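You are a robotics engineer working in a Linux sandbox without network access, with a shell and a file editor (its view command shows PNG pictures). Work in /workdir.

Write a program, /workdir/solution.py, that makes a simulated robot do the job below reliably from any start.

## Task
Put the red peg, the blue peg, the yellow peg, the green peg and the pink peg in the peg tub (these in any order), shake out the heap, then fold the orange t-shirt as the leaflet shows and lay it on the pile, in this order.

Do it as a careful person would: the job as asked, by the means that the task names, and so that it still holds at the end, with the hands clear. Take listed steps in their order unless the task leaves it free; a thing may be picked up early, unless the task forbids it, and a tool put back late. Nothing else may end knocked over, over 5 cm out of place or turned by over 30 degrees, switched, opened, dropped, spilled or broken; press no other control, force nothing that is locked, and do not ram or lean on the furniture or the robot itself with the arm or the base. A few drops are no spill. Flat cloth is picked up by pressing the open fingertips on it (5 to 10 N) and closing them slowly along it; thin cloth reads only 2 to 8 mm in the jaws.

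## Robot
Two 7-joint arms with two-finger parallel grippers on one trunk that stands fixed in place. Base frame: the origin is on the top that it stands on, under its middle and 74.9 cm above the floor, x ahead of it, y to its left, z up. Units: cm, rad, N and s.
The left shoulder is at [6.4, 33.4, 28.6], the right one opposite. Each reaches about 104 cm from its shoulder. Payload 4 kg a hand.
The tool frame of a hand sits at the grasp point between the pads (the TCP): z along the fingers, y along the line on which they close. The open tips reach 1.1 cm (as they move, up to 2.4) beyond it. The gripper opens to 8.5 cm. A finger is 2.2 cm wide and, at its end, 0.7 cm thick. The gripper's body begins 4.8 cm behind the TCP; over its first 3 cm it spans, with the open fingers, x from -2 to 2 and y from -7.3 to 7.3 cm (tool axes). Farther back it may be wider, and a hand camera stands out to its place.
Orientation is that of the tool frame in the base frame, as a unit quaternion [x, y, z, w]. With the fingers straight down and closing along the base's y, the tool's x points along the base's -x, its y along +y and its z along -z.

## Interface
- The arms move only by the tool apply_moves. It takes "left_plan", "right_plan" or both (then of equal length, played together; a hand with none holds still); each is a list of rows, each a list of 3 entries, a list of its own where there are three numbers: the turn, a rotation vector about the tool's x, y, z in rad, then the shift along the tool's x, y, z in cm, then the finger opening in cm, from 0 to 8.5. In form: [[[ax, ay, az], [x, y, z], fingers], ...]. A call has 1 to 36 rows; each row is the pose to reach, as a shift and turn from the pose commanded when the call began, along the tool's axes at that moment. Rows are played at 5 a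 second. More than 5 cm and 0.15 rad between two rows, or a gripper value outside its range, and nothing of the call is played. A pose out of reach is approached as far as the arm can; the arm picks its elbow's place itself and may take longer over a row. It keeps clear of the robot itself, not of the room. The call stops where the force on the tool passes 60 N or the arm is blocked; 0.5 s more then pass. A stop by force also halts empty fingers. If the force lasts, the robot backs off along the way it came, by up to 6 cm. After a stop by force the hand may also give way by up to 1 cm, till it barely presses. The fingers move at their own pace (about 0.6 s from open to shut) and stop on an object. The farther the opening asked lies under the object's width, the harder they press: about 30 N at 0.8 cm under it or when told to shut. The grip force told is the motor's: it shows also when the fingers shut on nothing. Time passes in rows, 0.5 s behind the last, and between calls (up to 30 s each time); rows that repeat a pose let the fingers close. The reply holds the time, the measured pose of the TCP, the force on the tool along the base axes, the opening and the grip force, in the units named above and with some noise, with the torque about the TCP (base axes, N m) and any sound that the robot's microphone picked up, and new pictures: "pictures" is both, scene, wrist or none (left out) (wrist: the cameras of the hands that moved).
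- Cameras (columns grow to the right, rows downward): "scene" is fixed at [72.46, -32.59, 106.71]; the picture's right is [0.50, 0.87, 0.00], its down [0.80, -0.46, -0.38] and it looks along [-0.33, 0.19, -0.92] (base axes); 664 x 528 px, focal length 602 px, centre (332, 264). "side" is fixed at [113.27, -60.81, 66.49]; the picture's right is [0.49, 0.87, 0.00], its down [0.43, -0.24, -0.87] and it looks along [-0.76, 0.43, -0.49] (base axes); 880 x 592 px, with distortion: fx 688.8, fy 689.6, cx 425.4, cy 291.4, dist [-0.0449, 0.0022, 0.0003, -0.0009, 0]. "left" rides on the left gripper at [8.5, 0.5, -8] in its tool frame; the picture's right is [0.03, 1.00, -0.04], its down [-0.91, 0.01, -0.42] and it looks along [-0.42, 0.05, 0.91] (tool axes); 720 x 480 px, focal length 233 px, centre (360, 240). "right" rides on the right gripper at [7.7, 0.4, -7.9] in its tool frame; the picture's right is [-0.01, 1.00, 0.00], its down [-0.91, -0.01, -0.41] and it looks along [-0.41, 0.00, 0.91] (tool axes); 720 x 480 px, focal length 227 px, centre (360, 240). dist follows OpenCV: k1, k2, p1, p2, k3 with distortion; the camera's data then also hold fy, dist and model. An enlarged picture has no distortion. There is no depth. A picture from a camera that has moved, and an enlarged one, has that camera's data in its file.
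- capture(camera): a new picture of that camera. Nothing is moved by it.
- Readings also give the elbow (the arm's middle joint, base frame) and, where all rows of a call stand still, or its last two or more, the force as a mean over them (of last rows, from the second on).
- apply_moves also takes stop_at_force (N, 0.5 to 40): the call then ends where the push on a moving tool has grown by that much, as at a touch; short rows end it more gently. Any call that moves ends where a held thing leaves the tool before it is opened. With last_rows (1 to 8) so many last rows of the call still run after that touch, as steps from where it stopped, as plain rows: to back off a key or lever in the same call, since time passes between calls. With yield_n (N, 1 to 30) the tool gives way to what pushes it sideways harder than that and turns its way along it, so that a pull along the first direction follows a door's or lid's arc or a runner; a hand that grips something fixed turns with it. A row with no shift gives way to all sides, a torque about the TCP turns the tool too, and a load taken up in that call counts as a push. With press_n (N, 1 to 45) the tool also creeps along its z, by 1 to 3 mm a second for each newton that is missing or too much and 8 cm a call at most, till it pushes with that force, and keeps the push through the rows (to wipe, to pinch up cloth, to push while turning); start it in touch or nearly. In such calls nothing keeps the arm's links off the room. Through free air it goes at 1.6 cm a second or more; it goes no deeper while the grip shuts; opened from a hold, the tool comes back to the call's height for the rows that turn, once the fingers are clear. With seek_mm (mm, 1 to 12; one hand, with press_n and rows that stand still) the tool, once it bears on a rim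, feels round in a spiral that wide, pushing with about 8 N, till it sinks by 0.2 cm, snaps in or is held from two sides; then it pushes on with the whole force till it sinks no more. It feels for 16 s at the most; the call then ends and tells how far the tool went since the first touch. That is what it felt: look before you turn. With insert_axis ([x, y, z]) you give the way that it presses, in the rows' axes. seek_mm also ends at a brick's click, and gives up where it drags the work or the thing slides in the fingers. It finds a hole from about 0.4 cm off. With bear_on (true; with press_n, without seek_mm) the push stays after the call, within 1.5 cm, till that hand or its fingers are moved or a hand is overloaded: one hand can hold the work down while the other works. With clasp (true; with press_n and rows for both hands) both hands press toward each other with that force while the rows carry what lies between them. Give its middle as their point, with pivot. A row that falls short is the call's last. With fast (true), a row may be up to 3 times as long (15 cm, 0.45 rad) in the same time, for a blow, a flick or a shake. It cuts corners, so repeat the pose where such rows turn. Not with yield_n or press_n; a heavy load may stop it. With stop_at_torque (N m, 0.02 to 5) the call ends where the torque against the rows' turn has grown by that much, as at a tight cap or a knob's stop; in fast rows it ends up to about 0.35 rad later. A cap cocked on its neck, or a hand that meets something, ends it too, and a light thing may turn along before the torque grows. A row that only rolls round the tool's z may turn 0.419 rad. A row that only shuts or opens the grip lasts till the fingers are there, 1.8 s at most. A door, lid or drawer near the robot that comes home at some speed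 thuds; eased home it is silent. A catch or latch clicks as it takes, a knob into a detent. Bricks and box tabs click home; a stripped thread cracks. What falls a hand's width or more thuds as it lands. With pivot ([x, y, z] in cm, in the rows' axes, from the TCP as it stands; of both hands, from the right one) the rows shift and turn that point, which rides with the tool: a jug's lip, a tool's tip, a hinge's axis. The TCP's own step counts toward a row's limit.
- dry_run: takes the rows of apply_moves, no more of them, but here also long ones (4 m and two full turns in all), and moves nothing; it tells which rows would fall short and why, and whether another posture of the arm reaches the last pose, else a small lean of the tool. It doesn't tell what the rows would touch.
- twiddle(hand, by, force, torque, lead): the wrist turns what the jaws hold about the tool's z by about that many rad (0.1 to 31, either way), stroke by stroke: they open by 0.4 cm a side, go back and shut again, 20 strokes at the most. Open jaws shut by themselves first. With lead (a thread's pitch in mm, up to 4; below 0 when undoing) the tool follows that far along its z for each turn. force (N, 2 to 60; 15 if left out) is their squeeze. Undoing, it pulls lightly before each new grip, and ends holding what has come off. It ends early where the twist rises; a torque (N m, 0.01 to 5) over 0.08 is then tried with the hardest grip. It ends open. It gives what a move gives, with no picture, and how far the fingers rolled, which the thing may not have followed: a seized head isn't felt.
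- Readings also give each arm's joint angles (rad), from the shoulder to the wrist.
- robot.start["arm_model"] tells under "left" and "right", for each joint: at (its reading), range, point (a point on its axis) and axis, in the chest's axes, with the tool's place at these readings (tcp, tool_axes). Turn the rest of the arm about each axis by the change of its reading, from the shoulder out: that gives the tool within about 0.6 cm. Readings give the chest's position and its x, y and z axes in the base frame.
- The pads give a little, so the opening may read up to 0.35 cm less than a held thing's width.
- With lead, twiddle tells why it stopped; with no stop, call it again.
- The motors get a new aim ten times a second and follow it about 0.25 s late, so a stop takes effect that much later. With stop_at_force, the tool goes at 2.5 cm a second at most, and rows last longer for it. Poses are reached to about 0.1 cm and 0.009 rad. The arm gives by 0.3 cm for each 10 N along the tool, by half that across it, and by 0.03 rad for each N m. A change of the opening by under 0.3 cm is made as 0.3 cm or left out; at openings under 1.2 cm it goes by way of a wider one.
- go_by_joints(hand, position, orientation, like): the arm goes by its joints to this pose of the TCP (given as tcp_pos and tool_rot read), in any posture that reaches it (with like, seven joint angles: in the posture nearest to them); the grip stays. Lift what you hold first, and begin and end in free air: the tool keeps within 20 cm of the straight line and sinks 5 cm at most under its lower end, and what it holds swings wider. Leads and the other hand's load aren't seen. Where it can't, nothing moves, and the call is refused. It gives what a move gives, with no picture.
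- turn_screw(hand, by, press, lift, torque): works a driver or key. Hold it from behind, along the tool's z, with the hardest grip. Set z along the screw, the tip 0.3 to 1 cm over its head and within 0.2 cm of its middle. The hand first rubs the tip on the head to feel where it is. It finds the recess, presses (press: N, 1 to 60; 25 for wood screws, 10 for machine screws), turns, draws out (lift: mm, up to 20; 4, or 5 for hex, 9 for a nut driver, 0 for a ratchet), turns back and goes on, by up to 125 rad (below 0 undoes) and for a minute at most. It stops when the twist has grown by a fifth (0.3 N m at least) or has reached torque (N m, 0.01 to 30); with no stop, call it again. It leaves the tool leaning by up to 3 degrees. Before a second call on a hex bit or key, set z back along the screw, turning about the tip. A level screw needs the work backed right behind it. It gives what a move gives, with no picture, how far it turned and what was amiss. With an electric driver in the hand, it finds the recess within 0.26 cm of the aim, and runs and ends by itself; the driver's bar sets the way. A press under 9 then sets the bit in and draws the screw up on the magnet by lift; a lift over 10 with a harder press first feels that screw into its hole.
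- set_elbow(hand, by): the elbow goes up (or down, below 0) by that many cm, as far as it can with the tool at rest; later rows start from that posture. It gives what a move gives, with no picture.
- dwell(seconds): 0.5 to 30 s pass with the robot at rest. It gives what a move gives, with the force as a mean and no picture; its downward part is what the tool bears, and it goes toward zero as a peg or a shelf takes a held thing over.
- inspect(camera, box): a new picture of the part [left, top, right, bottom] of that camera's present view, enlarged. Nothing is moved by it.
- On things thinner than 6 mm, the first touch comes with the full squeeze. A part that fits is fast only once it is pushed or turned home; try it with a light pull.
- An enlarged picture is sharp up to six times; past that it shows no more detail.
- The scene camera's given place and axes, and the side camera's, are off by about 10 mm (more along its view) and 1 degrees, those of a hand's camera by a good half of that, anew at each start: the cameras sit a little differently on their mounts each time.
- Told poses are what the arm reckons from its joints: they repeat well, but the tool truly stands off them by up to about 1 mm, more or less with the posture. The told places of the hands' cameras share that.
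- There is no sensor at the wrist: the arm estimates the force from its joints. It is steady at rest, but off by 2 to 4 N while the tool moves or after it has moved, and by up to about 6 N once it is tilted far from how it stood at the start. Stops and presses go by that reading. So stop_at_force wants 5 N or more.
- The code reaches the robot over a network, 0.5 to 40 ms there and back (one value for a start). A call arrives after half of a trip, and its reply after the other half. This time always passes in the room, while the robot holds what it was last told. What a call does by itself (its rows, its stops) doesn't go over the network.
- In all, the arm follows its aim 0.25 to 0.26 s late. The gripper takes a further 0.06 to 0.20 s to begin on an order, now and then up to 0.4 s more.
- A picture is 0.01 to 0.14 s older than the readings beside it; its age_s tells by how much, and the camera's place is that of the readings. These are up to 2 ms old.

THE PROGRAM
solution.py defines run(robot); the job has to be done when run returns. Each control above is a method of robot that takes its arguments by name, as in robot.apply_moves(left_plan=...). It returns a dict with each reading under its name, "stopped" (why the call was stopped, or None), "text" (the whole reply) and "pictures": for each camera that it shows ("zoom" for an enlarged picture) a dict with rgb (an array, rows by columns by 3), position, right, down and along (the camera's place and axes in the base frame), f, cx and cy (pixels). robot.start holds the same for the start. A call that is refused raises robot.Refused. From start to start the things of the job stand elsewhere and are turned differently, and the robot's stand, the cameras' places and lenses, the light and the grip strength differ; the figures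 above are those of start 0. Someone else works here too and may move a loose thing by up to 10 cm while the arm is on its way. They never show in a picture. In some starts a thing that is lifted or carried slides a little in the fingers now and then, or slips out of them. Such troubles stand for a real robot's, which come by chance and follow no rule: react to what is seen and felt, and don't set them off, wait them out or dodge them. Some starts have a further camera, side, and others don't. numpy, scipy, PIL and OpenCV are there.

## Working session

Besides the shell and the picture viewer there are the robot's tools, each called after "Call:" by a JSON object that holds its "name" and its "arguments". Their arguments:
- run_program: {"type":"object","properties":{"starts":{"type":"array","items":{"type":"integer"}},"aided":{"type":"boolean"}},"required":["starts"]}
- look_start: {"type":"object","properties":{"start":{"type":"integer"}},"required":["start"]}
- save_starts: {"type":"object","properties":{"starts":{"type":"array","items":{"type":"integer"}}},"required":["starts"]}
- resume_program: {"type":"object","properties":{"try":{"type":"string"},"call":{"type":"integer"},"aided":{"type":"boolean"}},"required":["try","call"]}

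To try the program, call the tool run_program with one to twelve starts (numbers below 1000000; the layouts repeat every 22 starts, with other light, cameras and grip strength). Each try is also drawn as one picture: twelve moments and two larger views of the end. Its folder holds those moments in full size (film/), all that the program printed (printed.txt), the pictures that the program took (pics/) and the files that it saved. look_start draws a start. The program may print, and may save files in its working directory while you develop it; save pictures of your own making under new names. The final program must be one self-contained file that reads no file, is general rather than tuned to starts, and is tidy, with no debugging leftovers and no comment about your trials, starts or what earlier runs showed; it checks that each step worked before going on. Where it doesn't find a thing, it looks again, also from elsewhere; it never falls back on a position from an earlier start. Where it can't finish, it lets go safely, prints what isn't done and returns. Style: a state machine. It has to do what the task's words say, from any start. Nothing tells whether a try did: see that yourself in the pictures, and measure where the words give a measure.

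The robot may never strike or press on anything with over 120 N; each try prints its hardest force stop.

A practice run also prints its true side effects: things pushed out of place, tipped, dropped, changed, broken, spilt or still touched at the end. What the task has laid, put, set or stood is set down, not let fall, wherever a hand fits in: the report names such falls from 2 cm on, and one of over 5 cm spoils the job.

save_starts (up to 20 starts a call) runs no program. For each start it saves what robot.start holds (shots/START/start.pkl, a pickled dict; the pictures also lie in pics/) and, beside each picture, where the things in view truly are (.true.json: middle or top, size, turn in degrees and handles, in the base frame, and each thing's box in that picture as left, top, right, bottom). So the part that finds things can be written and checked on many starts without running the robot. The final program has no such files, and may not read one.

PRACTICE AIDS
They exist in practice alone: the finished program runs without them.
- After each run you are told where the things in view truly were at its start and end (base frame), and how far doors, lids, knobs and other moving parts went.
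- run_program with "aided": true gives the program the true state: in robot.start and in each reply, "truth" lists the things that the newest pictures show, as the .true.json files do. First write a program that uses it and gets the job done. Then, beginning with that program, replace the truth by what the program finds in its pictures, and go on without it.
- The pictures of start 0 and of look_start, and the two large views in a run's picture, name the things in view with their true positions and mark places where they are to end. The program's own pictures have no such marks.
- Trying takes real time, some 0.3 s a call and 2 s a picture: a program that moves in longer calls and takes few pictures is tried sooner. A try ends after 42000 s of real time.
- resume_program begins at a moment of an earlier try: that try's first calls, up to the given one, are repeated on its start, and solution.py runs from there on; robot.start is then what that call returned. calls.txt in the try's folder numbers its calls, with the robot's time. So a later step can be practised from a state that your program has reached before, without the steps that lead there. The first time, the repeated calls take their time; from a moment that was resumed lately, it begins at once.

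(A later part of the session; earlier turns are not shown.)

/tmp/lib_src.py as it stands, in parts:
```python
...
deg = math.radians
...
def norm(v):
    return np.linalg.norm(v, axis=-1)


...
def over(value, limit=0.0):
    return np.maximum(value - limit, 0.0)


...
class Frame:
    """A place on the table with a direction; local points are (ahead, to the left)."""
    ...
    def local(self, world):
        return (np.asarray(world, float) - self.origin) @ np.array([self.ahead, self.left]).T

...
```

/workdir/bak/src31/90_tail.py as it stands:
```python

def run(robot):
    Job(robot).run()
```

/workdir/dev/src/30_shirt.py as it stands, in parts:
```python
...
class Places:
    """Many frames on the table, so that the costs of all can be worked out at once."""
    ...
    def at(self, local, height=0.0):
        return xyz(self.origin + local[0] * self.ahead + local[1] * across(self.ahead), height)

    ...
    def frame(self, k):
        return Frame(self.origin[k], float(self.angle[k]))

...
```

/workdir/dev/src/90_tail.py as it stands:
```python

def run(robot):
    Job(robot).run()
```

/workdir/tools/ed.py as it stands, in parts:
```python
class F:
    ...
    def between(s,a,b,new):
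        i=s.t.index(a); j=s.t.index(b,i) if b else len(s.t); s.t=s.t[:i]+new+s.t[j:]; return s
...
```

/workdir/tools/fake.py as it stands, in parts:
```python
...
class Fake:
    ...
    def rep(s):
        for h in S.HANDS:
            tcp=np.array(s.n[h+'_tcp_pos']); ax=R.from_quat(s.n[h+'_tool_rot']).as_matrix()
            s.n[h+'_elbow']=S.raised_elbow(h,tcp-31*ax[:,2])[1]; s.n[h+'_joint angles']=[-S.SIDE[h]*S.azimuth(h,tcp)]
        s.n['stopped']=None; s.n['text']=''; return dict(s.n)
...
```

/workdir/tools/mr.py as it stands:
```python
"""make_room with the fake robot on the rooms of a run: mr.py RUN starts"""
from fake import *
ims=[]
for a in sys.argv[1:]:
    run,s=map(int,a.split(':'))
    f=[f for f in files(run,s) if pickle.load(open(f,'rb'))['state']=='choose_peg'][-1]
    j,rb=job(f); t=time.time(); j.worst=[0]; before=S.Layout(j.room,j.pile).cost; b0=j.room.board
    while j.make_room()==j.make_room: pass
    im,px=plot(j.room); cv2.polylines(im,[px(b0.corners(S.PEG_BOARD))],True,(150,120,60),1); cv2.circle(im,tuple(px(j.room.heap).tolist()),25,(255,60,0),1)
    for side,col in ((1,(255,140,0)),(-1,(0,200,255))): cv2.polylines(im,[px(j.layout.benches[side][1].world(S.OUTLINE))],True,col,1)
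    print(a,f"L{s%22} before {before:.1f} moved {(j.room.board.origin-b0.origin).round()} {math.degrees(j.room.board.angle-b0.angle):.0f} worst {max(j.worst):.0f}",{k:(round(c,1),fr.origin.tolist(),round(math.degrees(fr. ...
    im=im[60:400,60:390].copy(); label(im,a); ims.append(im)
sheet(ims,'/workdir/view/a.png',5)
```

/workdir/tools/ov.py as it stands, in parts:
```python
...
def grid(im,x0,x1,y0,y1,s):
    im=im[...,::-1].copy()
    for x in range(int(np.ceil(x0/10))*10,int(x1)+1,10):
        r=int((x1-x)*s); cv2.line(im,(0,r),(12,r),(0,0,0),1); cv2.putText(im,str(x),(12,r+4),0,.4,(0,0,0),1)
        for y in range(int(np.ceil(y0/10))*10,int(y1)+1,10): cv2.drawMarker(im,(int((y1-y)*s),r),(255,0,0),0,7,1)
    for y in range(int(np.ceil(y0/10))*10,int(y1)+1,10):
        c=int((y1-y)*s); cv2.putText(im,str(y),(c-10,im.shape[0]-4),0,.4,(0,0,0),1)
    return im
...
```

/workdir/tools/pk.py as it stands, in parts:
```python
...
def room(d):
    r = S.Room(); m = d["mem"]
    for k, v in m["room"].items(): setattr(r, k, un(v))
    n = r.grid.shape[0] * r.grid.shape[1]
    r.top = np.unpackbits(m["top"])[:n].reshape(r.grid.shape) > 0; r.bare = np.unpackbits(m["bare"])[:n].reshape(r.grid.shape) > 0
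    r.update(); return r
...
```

View /workdir/view/a.png

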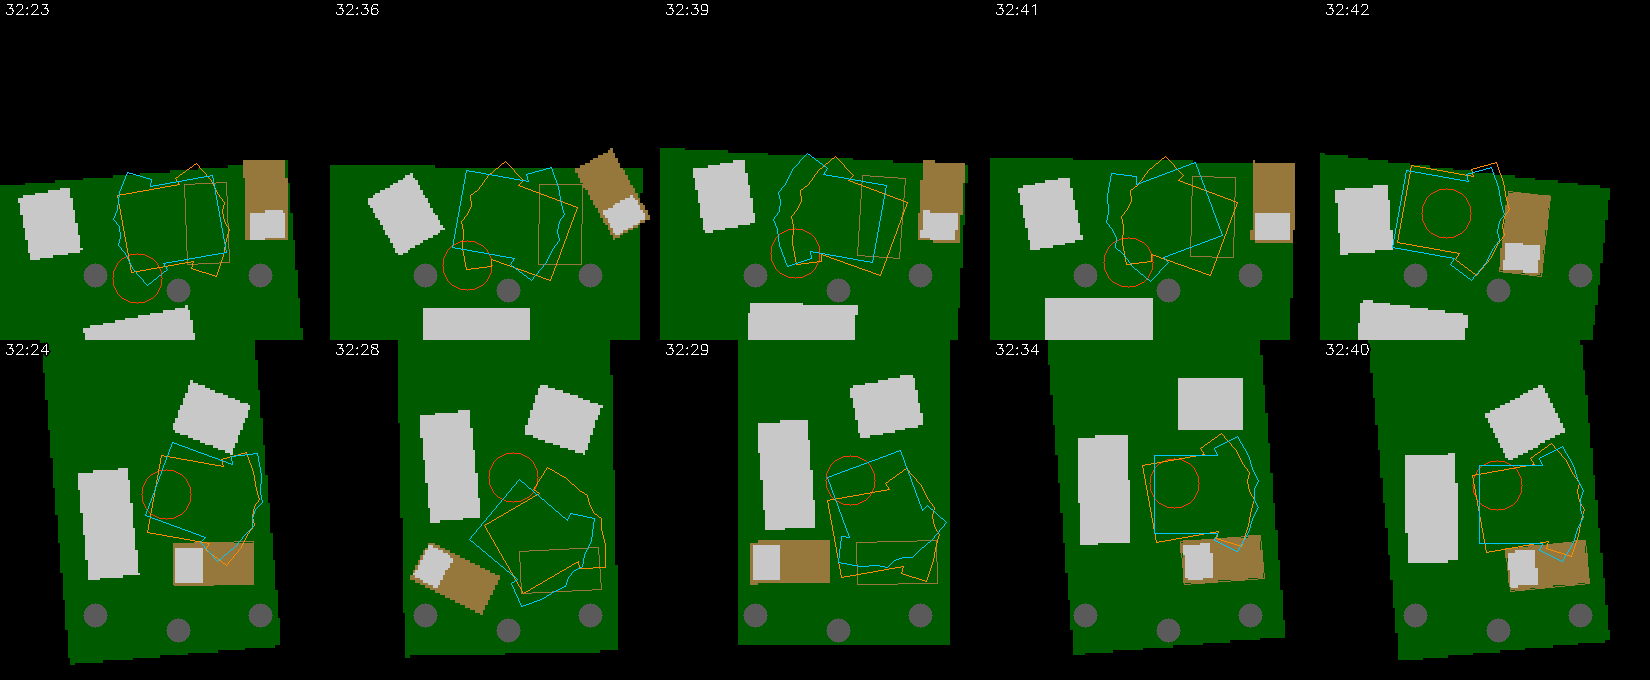

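```bash
cd /workdir && python3 - <<'E'
import sys; sys.path.insert(0,'tools'); from ed import F
with F('40') as f:
    f.between("    def stands(self, avoid=()):","        outline, room = Frame",'''    def on_the_way(self, shift, turn, share):
        """Where the board is, and its angle, after a share of a slide, which bows away from the robot."""
        bow = np.minimum(np.abs(shift), (7.0, 0.0)) / 2 * math.sin(math.pi * share)
        return self.frame.origin + share * shift + bow, self.frame.angle + share * turn

    def stands(self, avoid=()):
        """Places round the board's, and the cost of sliding it to each without meeting certain points."""
        x, y, turn = (a.ravel() for a in np.mgrid[-42:43:3, -42:43:3, -90:91:15])
        start = Places(self.frame.origin, self.frame.angle)
        halfway, stands = (Places(*self.on_the_way(np.c_[x, y], np.radians(turn), share)) for share in (0.5, 1))
''')
    f.rep("""        cost += 10 * over(18.0, stands.origin[:, 0])
""","""        cost += 3 * over(8.0, room.grid.at(room.inland, stands.at(self.frame.local(getattr(room, self.load).origin))))
        cost += 10 * over(18.0, stands.origin[:, 0])
""")
    f.rep("""        frames = [Frame(start.origin + s * shift, start.angle + s * turn)
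                  for s in np.linspace(0, 1, 2 + int(max(abs(turn) / deg(16), norm(shift) / 15)))]
""","""        frames = [Frame(*self.on_the_way(shift, turn, share))
                  for share in np.linspace(0, 1, 2 + int(max(abs(turn) / deg(16), norm(shift) / 12)))]
""")
E
cd tools && python3 mr.py 32:23 32:36 32:39 32:41 32:42 31:42 32:28 32:29 32:35 32:37
```

```text
32:23 L1 before 61.2 moved [  9. -24.] 0 worst 0 {1: (16.2, [22.5, 21.5], 280), -1: (17.2, [30.5, -16.5], 100)} cpu 11
32:36 L14 before 39.9 moved [  9. -21.] 0 worst 1 {1: (11.6, [18.5, -22.5], 70), -1: (13.5, [32.5, 19.5], 260)} cpu 7
32:39 L17 before 26.0 moved [  6. -24.] -0 worst 1 {1: (5.3, [20.5, -22.5], 70), -1: (6.6, [26.5, -16.5], 80)} cpu 7
32:41 L19 before 23.9 moved [  9. -21.] 15 worst 1 {1: (7.1, [20.5, -22.5], 70), -1: (9.0, [36.5, -16.5], 110)} cpu 7
32:42 L20 before 36.5 moved [ 12. -24.] 0 worst 1 {1: (15.4, [20.5, -20.5], 80), -1: (17.2, [28.5, -16.5], 100)} cpu 11
31:42 L20 before 36.1 moved [ 12. -24.] 0 worst 1 {1: (15.4, [20.5, -20.5], 80), -1: (17.2, [28.5, -16.5], 100)} cpu 11
32:28 L6 before 14.7 moved [-3. 42.] -30 worst 0 {1: (5.1, [28.5, 1.5], 300), -1: (3.4, [48.5, 5.5], 230)} cpu 7
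32:29 L7 before 13.5 moved [ 0. 42.] -0 worst 1 {1: (4.5, [36.5, 1.5], 280), -1: (4.9, [66.5, -10.5], 200)} cpu 7
32:35 L13 before 7.5 moved [0. 0.] 0 worst 0 {1: (7.7, [46.5, 7.5], 290), -1: (7.5, [74.5, -2.5], 210)} cpu 1
32:37 L15 before 8.4 moved [0. 0.] 0 worst 0 {1: (8.4, [48.5, 9.5], 290), -1: (11.7, [78.5, -4.5], 210)} cpu 1
/workdir/view/a.png (680, 1650, 3)
```

View /workdir/view/a.png

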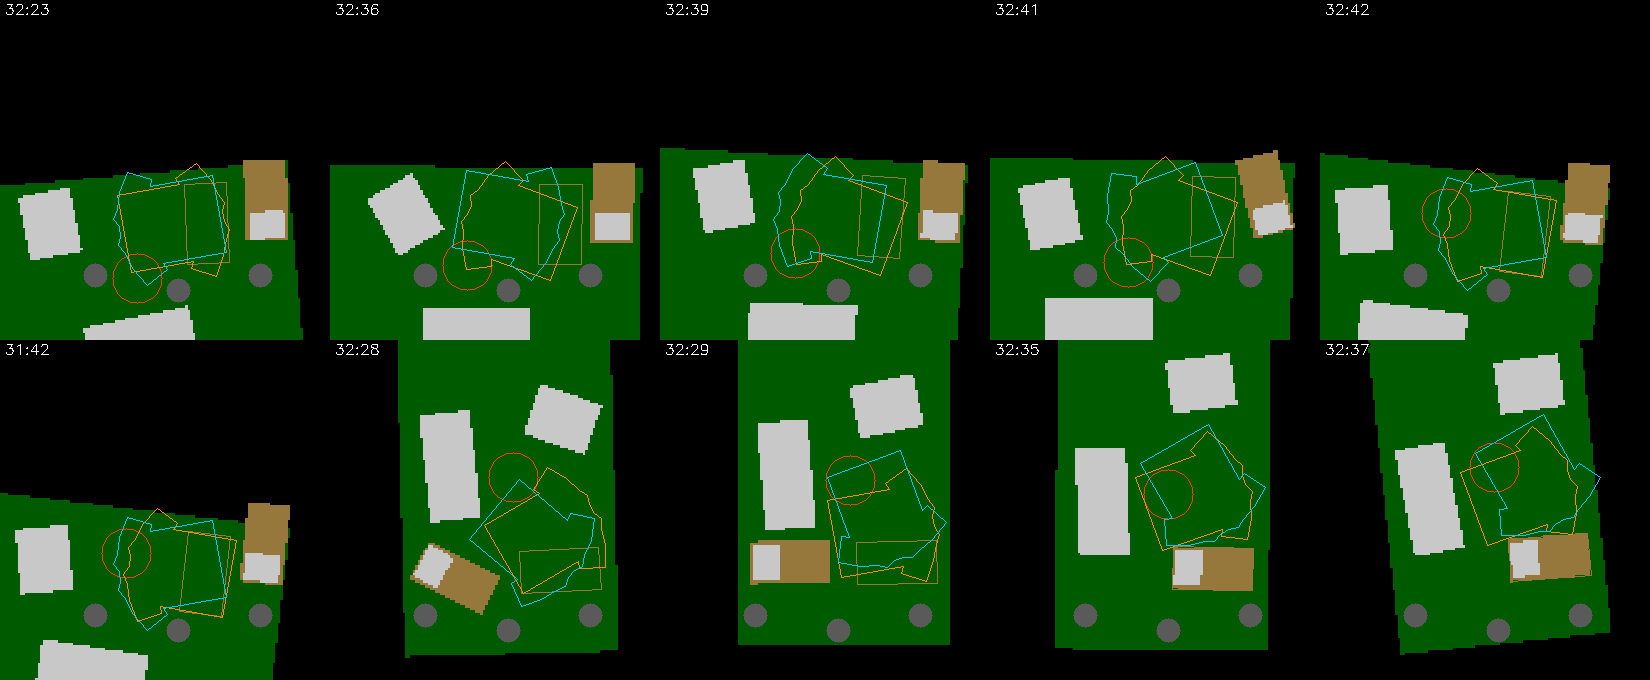

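```bash
cd /workdir && cat tools/state.py | head -30; python3 tools/state.py 32 fold_sides,fold_hem 40 41 29 35 36
```

```text
"""tools/state.py RUN state [starts...] -> top views of the zooms taken in that state"""
import sys; sys.path.insert(0,'/workdir/tools')
from pk import *
import glob,re
run=int(sys.argv[1]); st=sys.argv[2].split(','); ims=[]; C=float(os.environ.get('C',0.125)); Z=float(os.environ.get('Z',38))
starts=list(map(int,sys.argv[3:])) or sorted(int(d.split('start')[1]) for d in glob.glob(f'/workdir/runs/{run:03d}_start*'))
for s in starts:
    for d in zooms(run,s):
        if d['state'] not in st: continue
        t=d['truth'].get('orange t-shirt'); z=d['mem']['room']['table']+(6.3 if d['state']=='check_pile' else 0.6)
        im,px=ortho(d,t['centre'] if t else np.mean(d['mem']['job']['laid'],0),(Z,Z),C,z)
        label(im,f"{s}:{int(d['file'][-7:-4])} {d['state'][:9]} "+(f"top {t['top_z']-d['mem']['room']['table']:.1f}" if t else '')); ims.append(im)
sheet(ims,'/workdir/view/a.png',int(os.environ.get('N',6)))
/workdir/view/a.png (912, 1824, 3)
```

View /workdir/view/a.png

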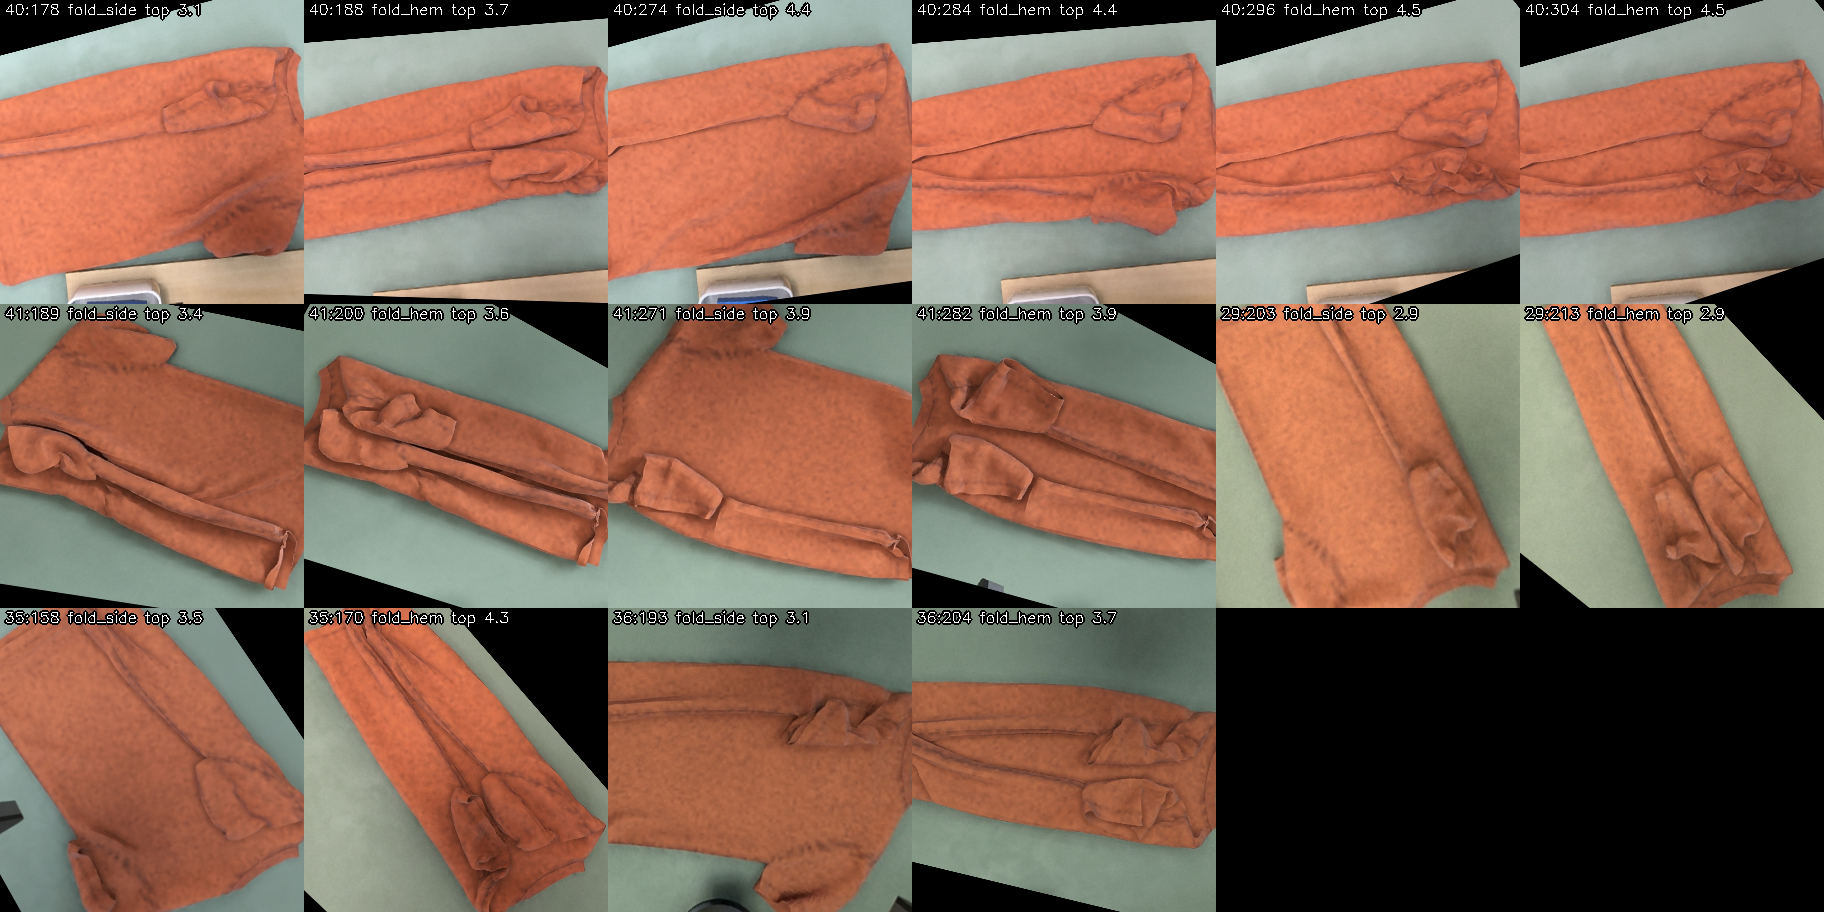

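```bash
cd /workdir && ls && wc -l dev/src/* && cat build.sh && ls runs | tail -20
```

```text
bak
build.sh
dev
pics
runs
shots
solution.py
start0
tools
view
    94 dev/src/00_head.py
   460 dev/src/10_arms.py
   141 dev/src/20_view.py
    52 dev/src/22_eyes.py
   263 dev/src/25_room.py
   207 dev/src/30_shirt.py
    53 dev/src/35_layout.py
   263 dev/src/40_cloth.py
   255 dev/src/50_job.py
   183 dev/src/60_spread.py
   210 dev/src/70_fold.py
     3 dev/src/90_tail.py
  2184 total
#!/bin/sh
cd /workdir
if [ "$1" = final ]; then cat dev/src/*.py > solution.py; else cat dev/src/[0-8]*.py $EXTRA dev/src/90_tail.py dev/hooks.py $AFTER > solution.py; fi
python3 -c "import ast;ast.parse(open('/workdir/solution.py').read())"; wc -l solution.py
python3 tools/names.py
031_start35
031_start36
031_start37
031_start39
031_start40
031_start41
031_start42
032_start23
032_start24
032_start28
032_start29
032_start34
032_start35
032_start36
032_start37
032_start39
032_start40
032_start41
032_start42
033_start24
```

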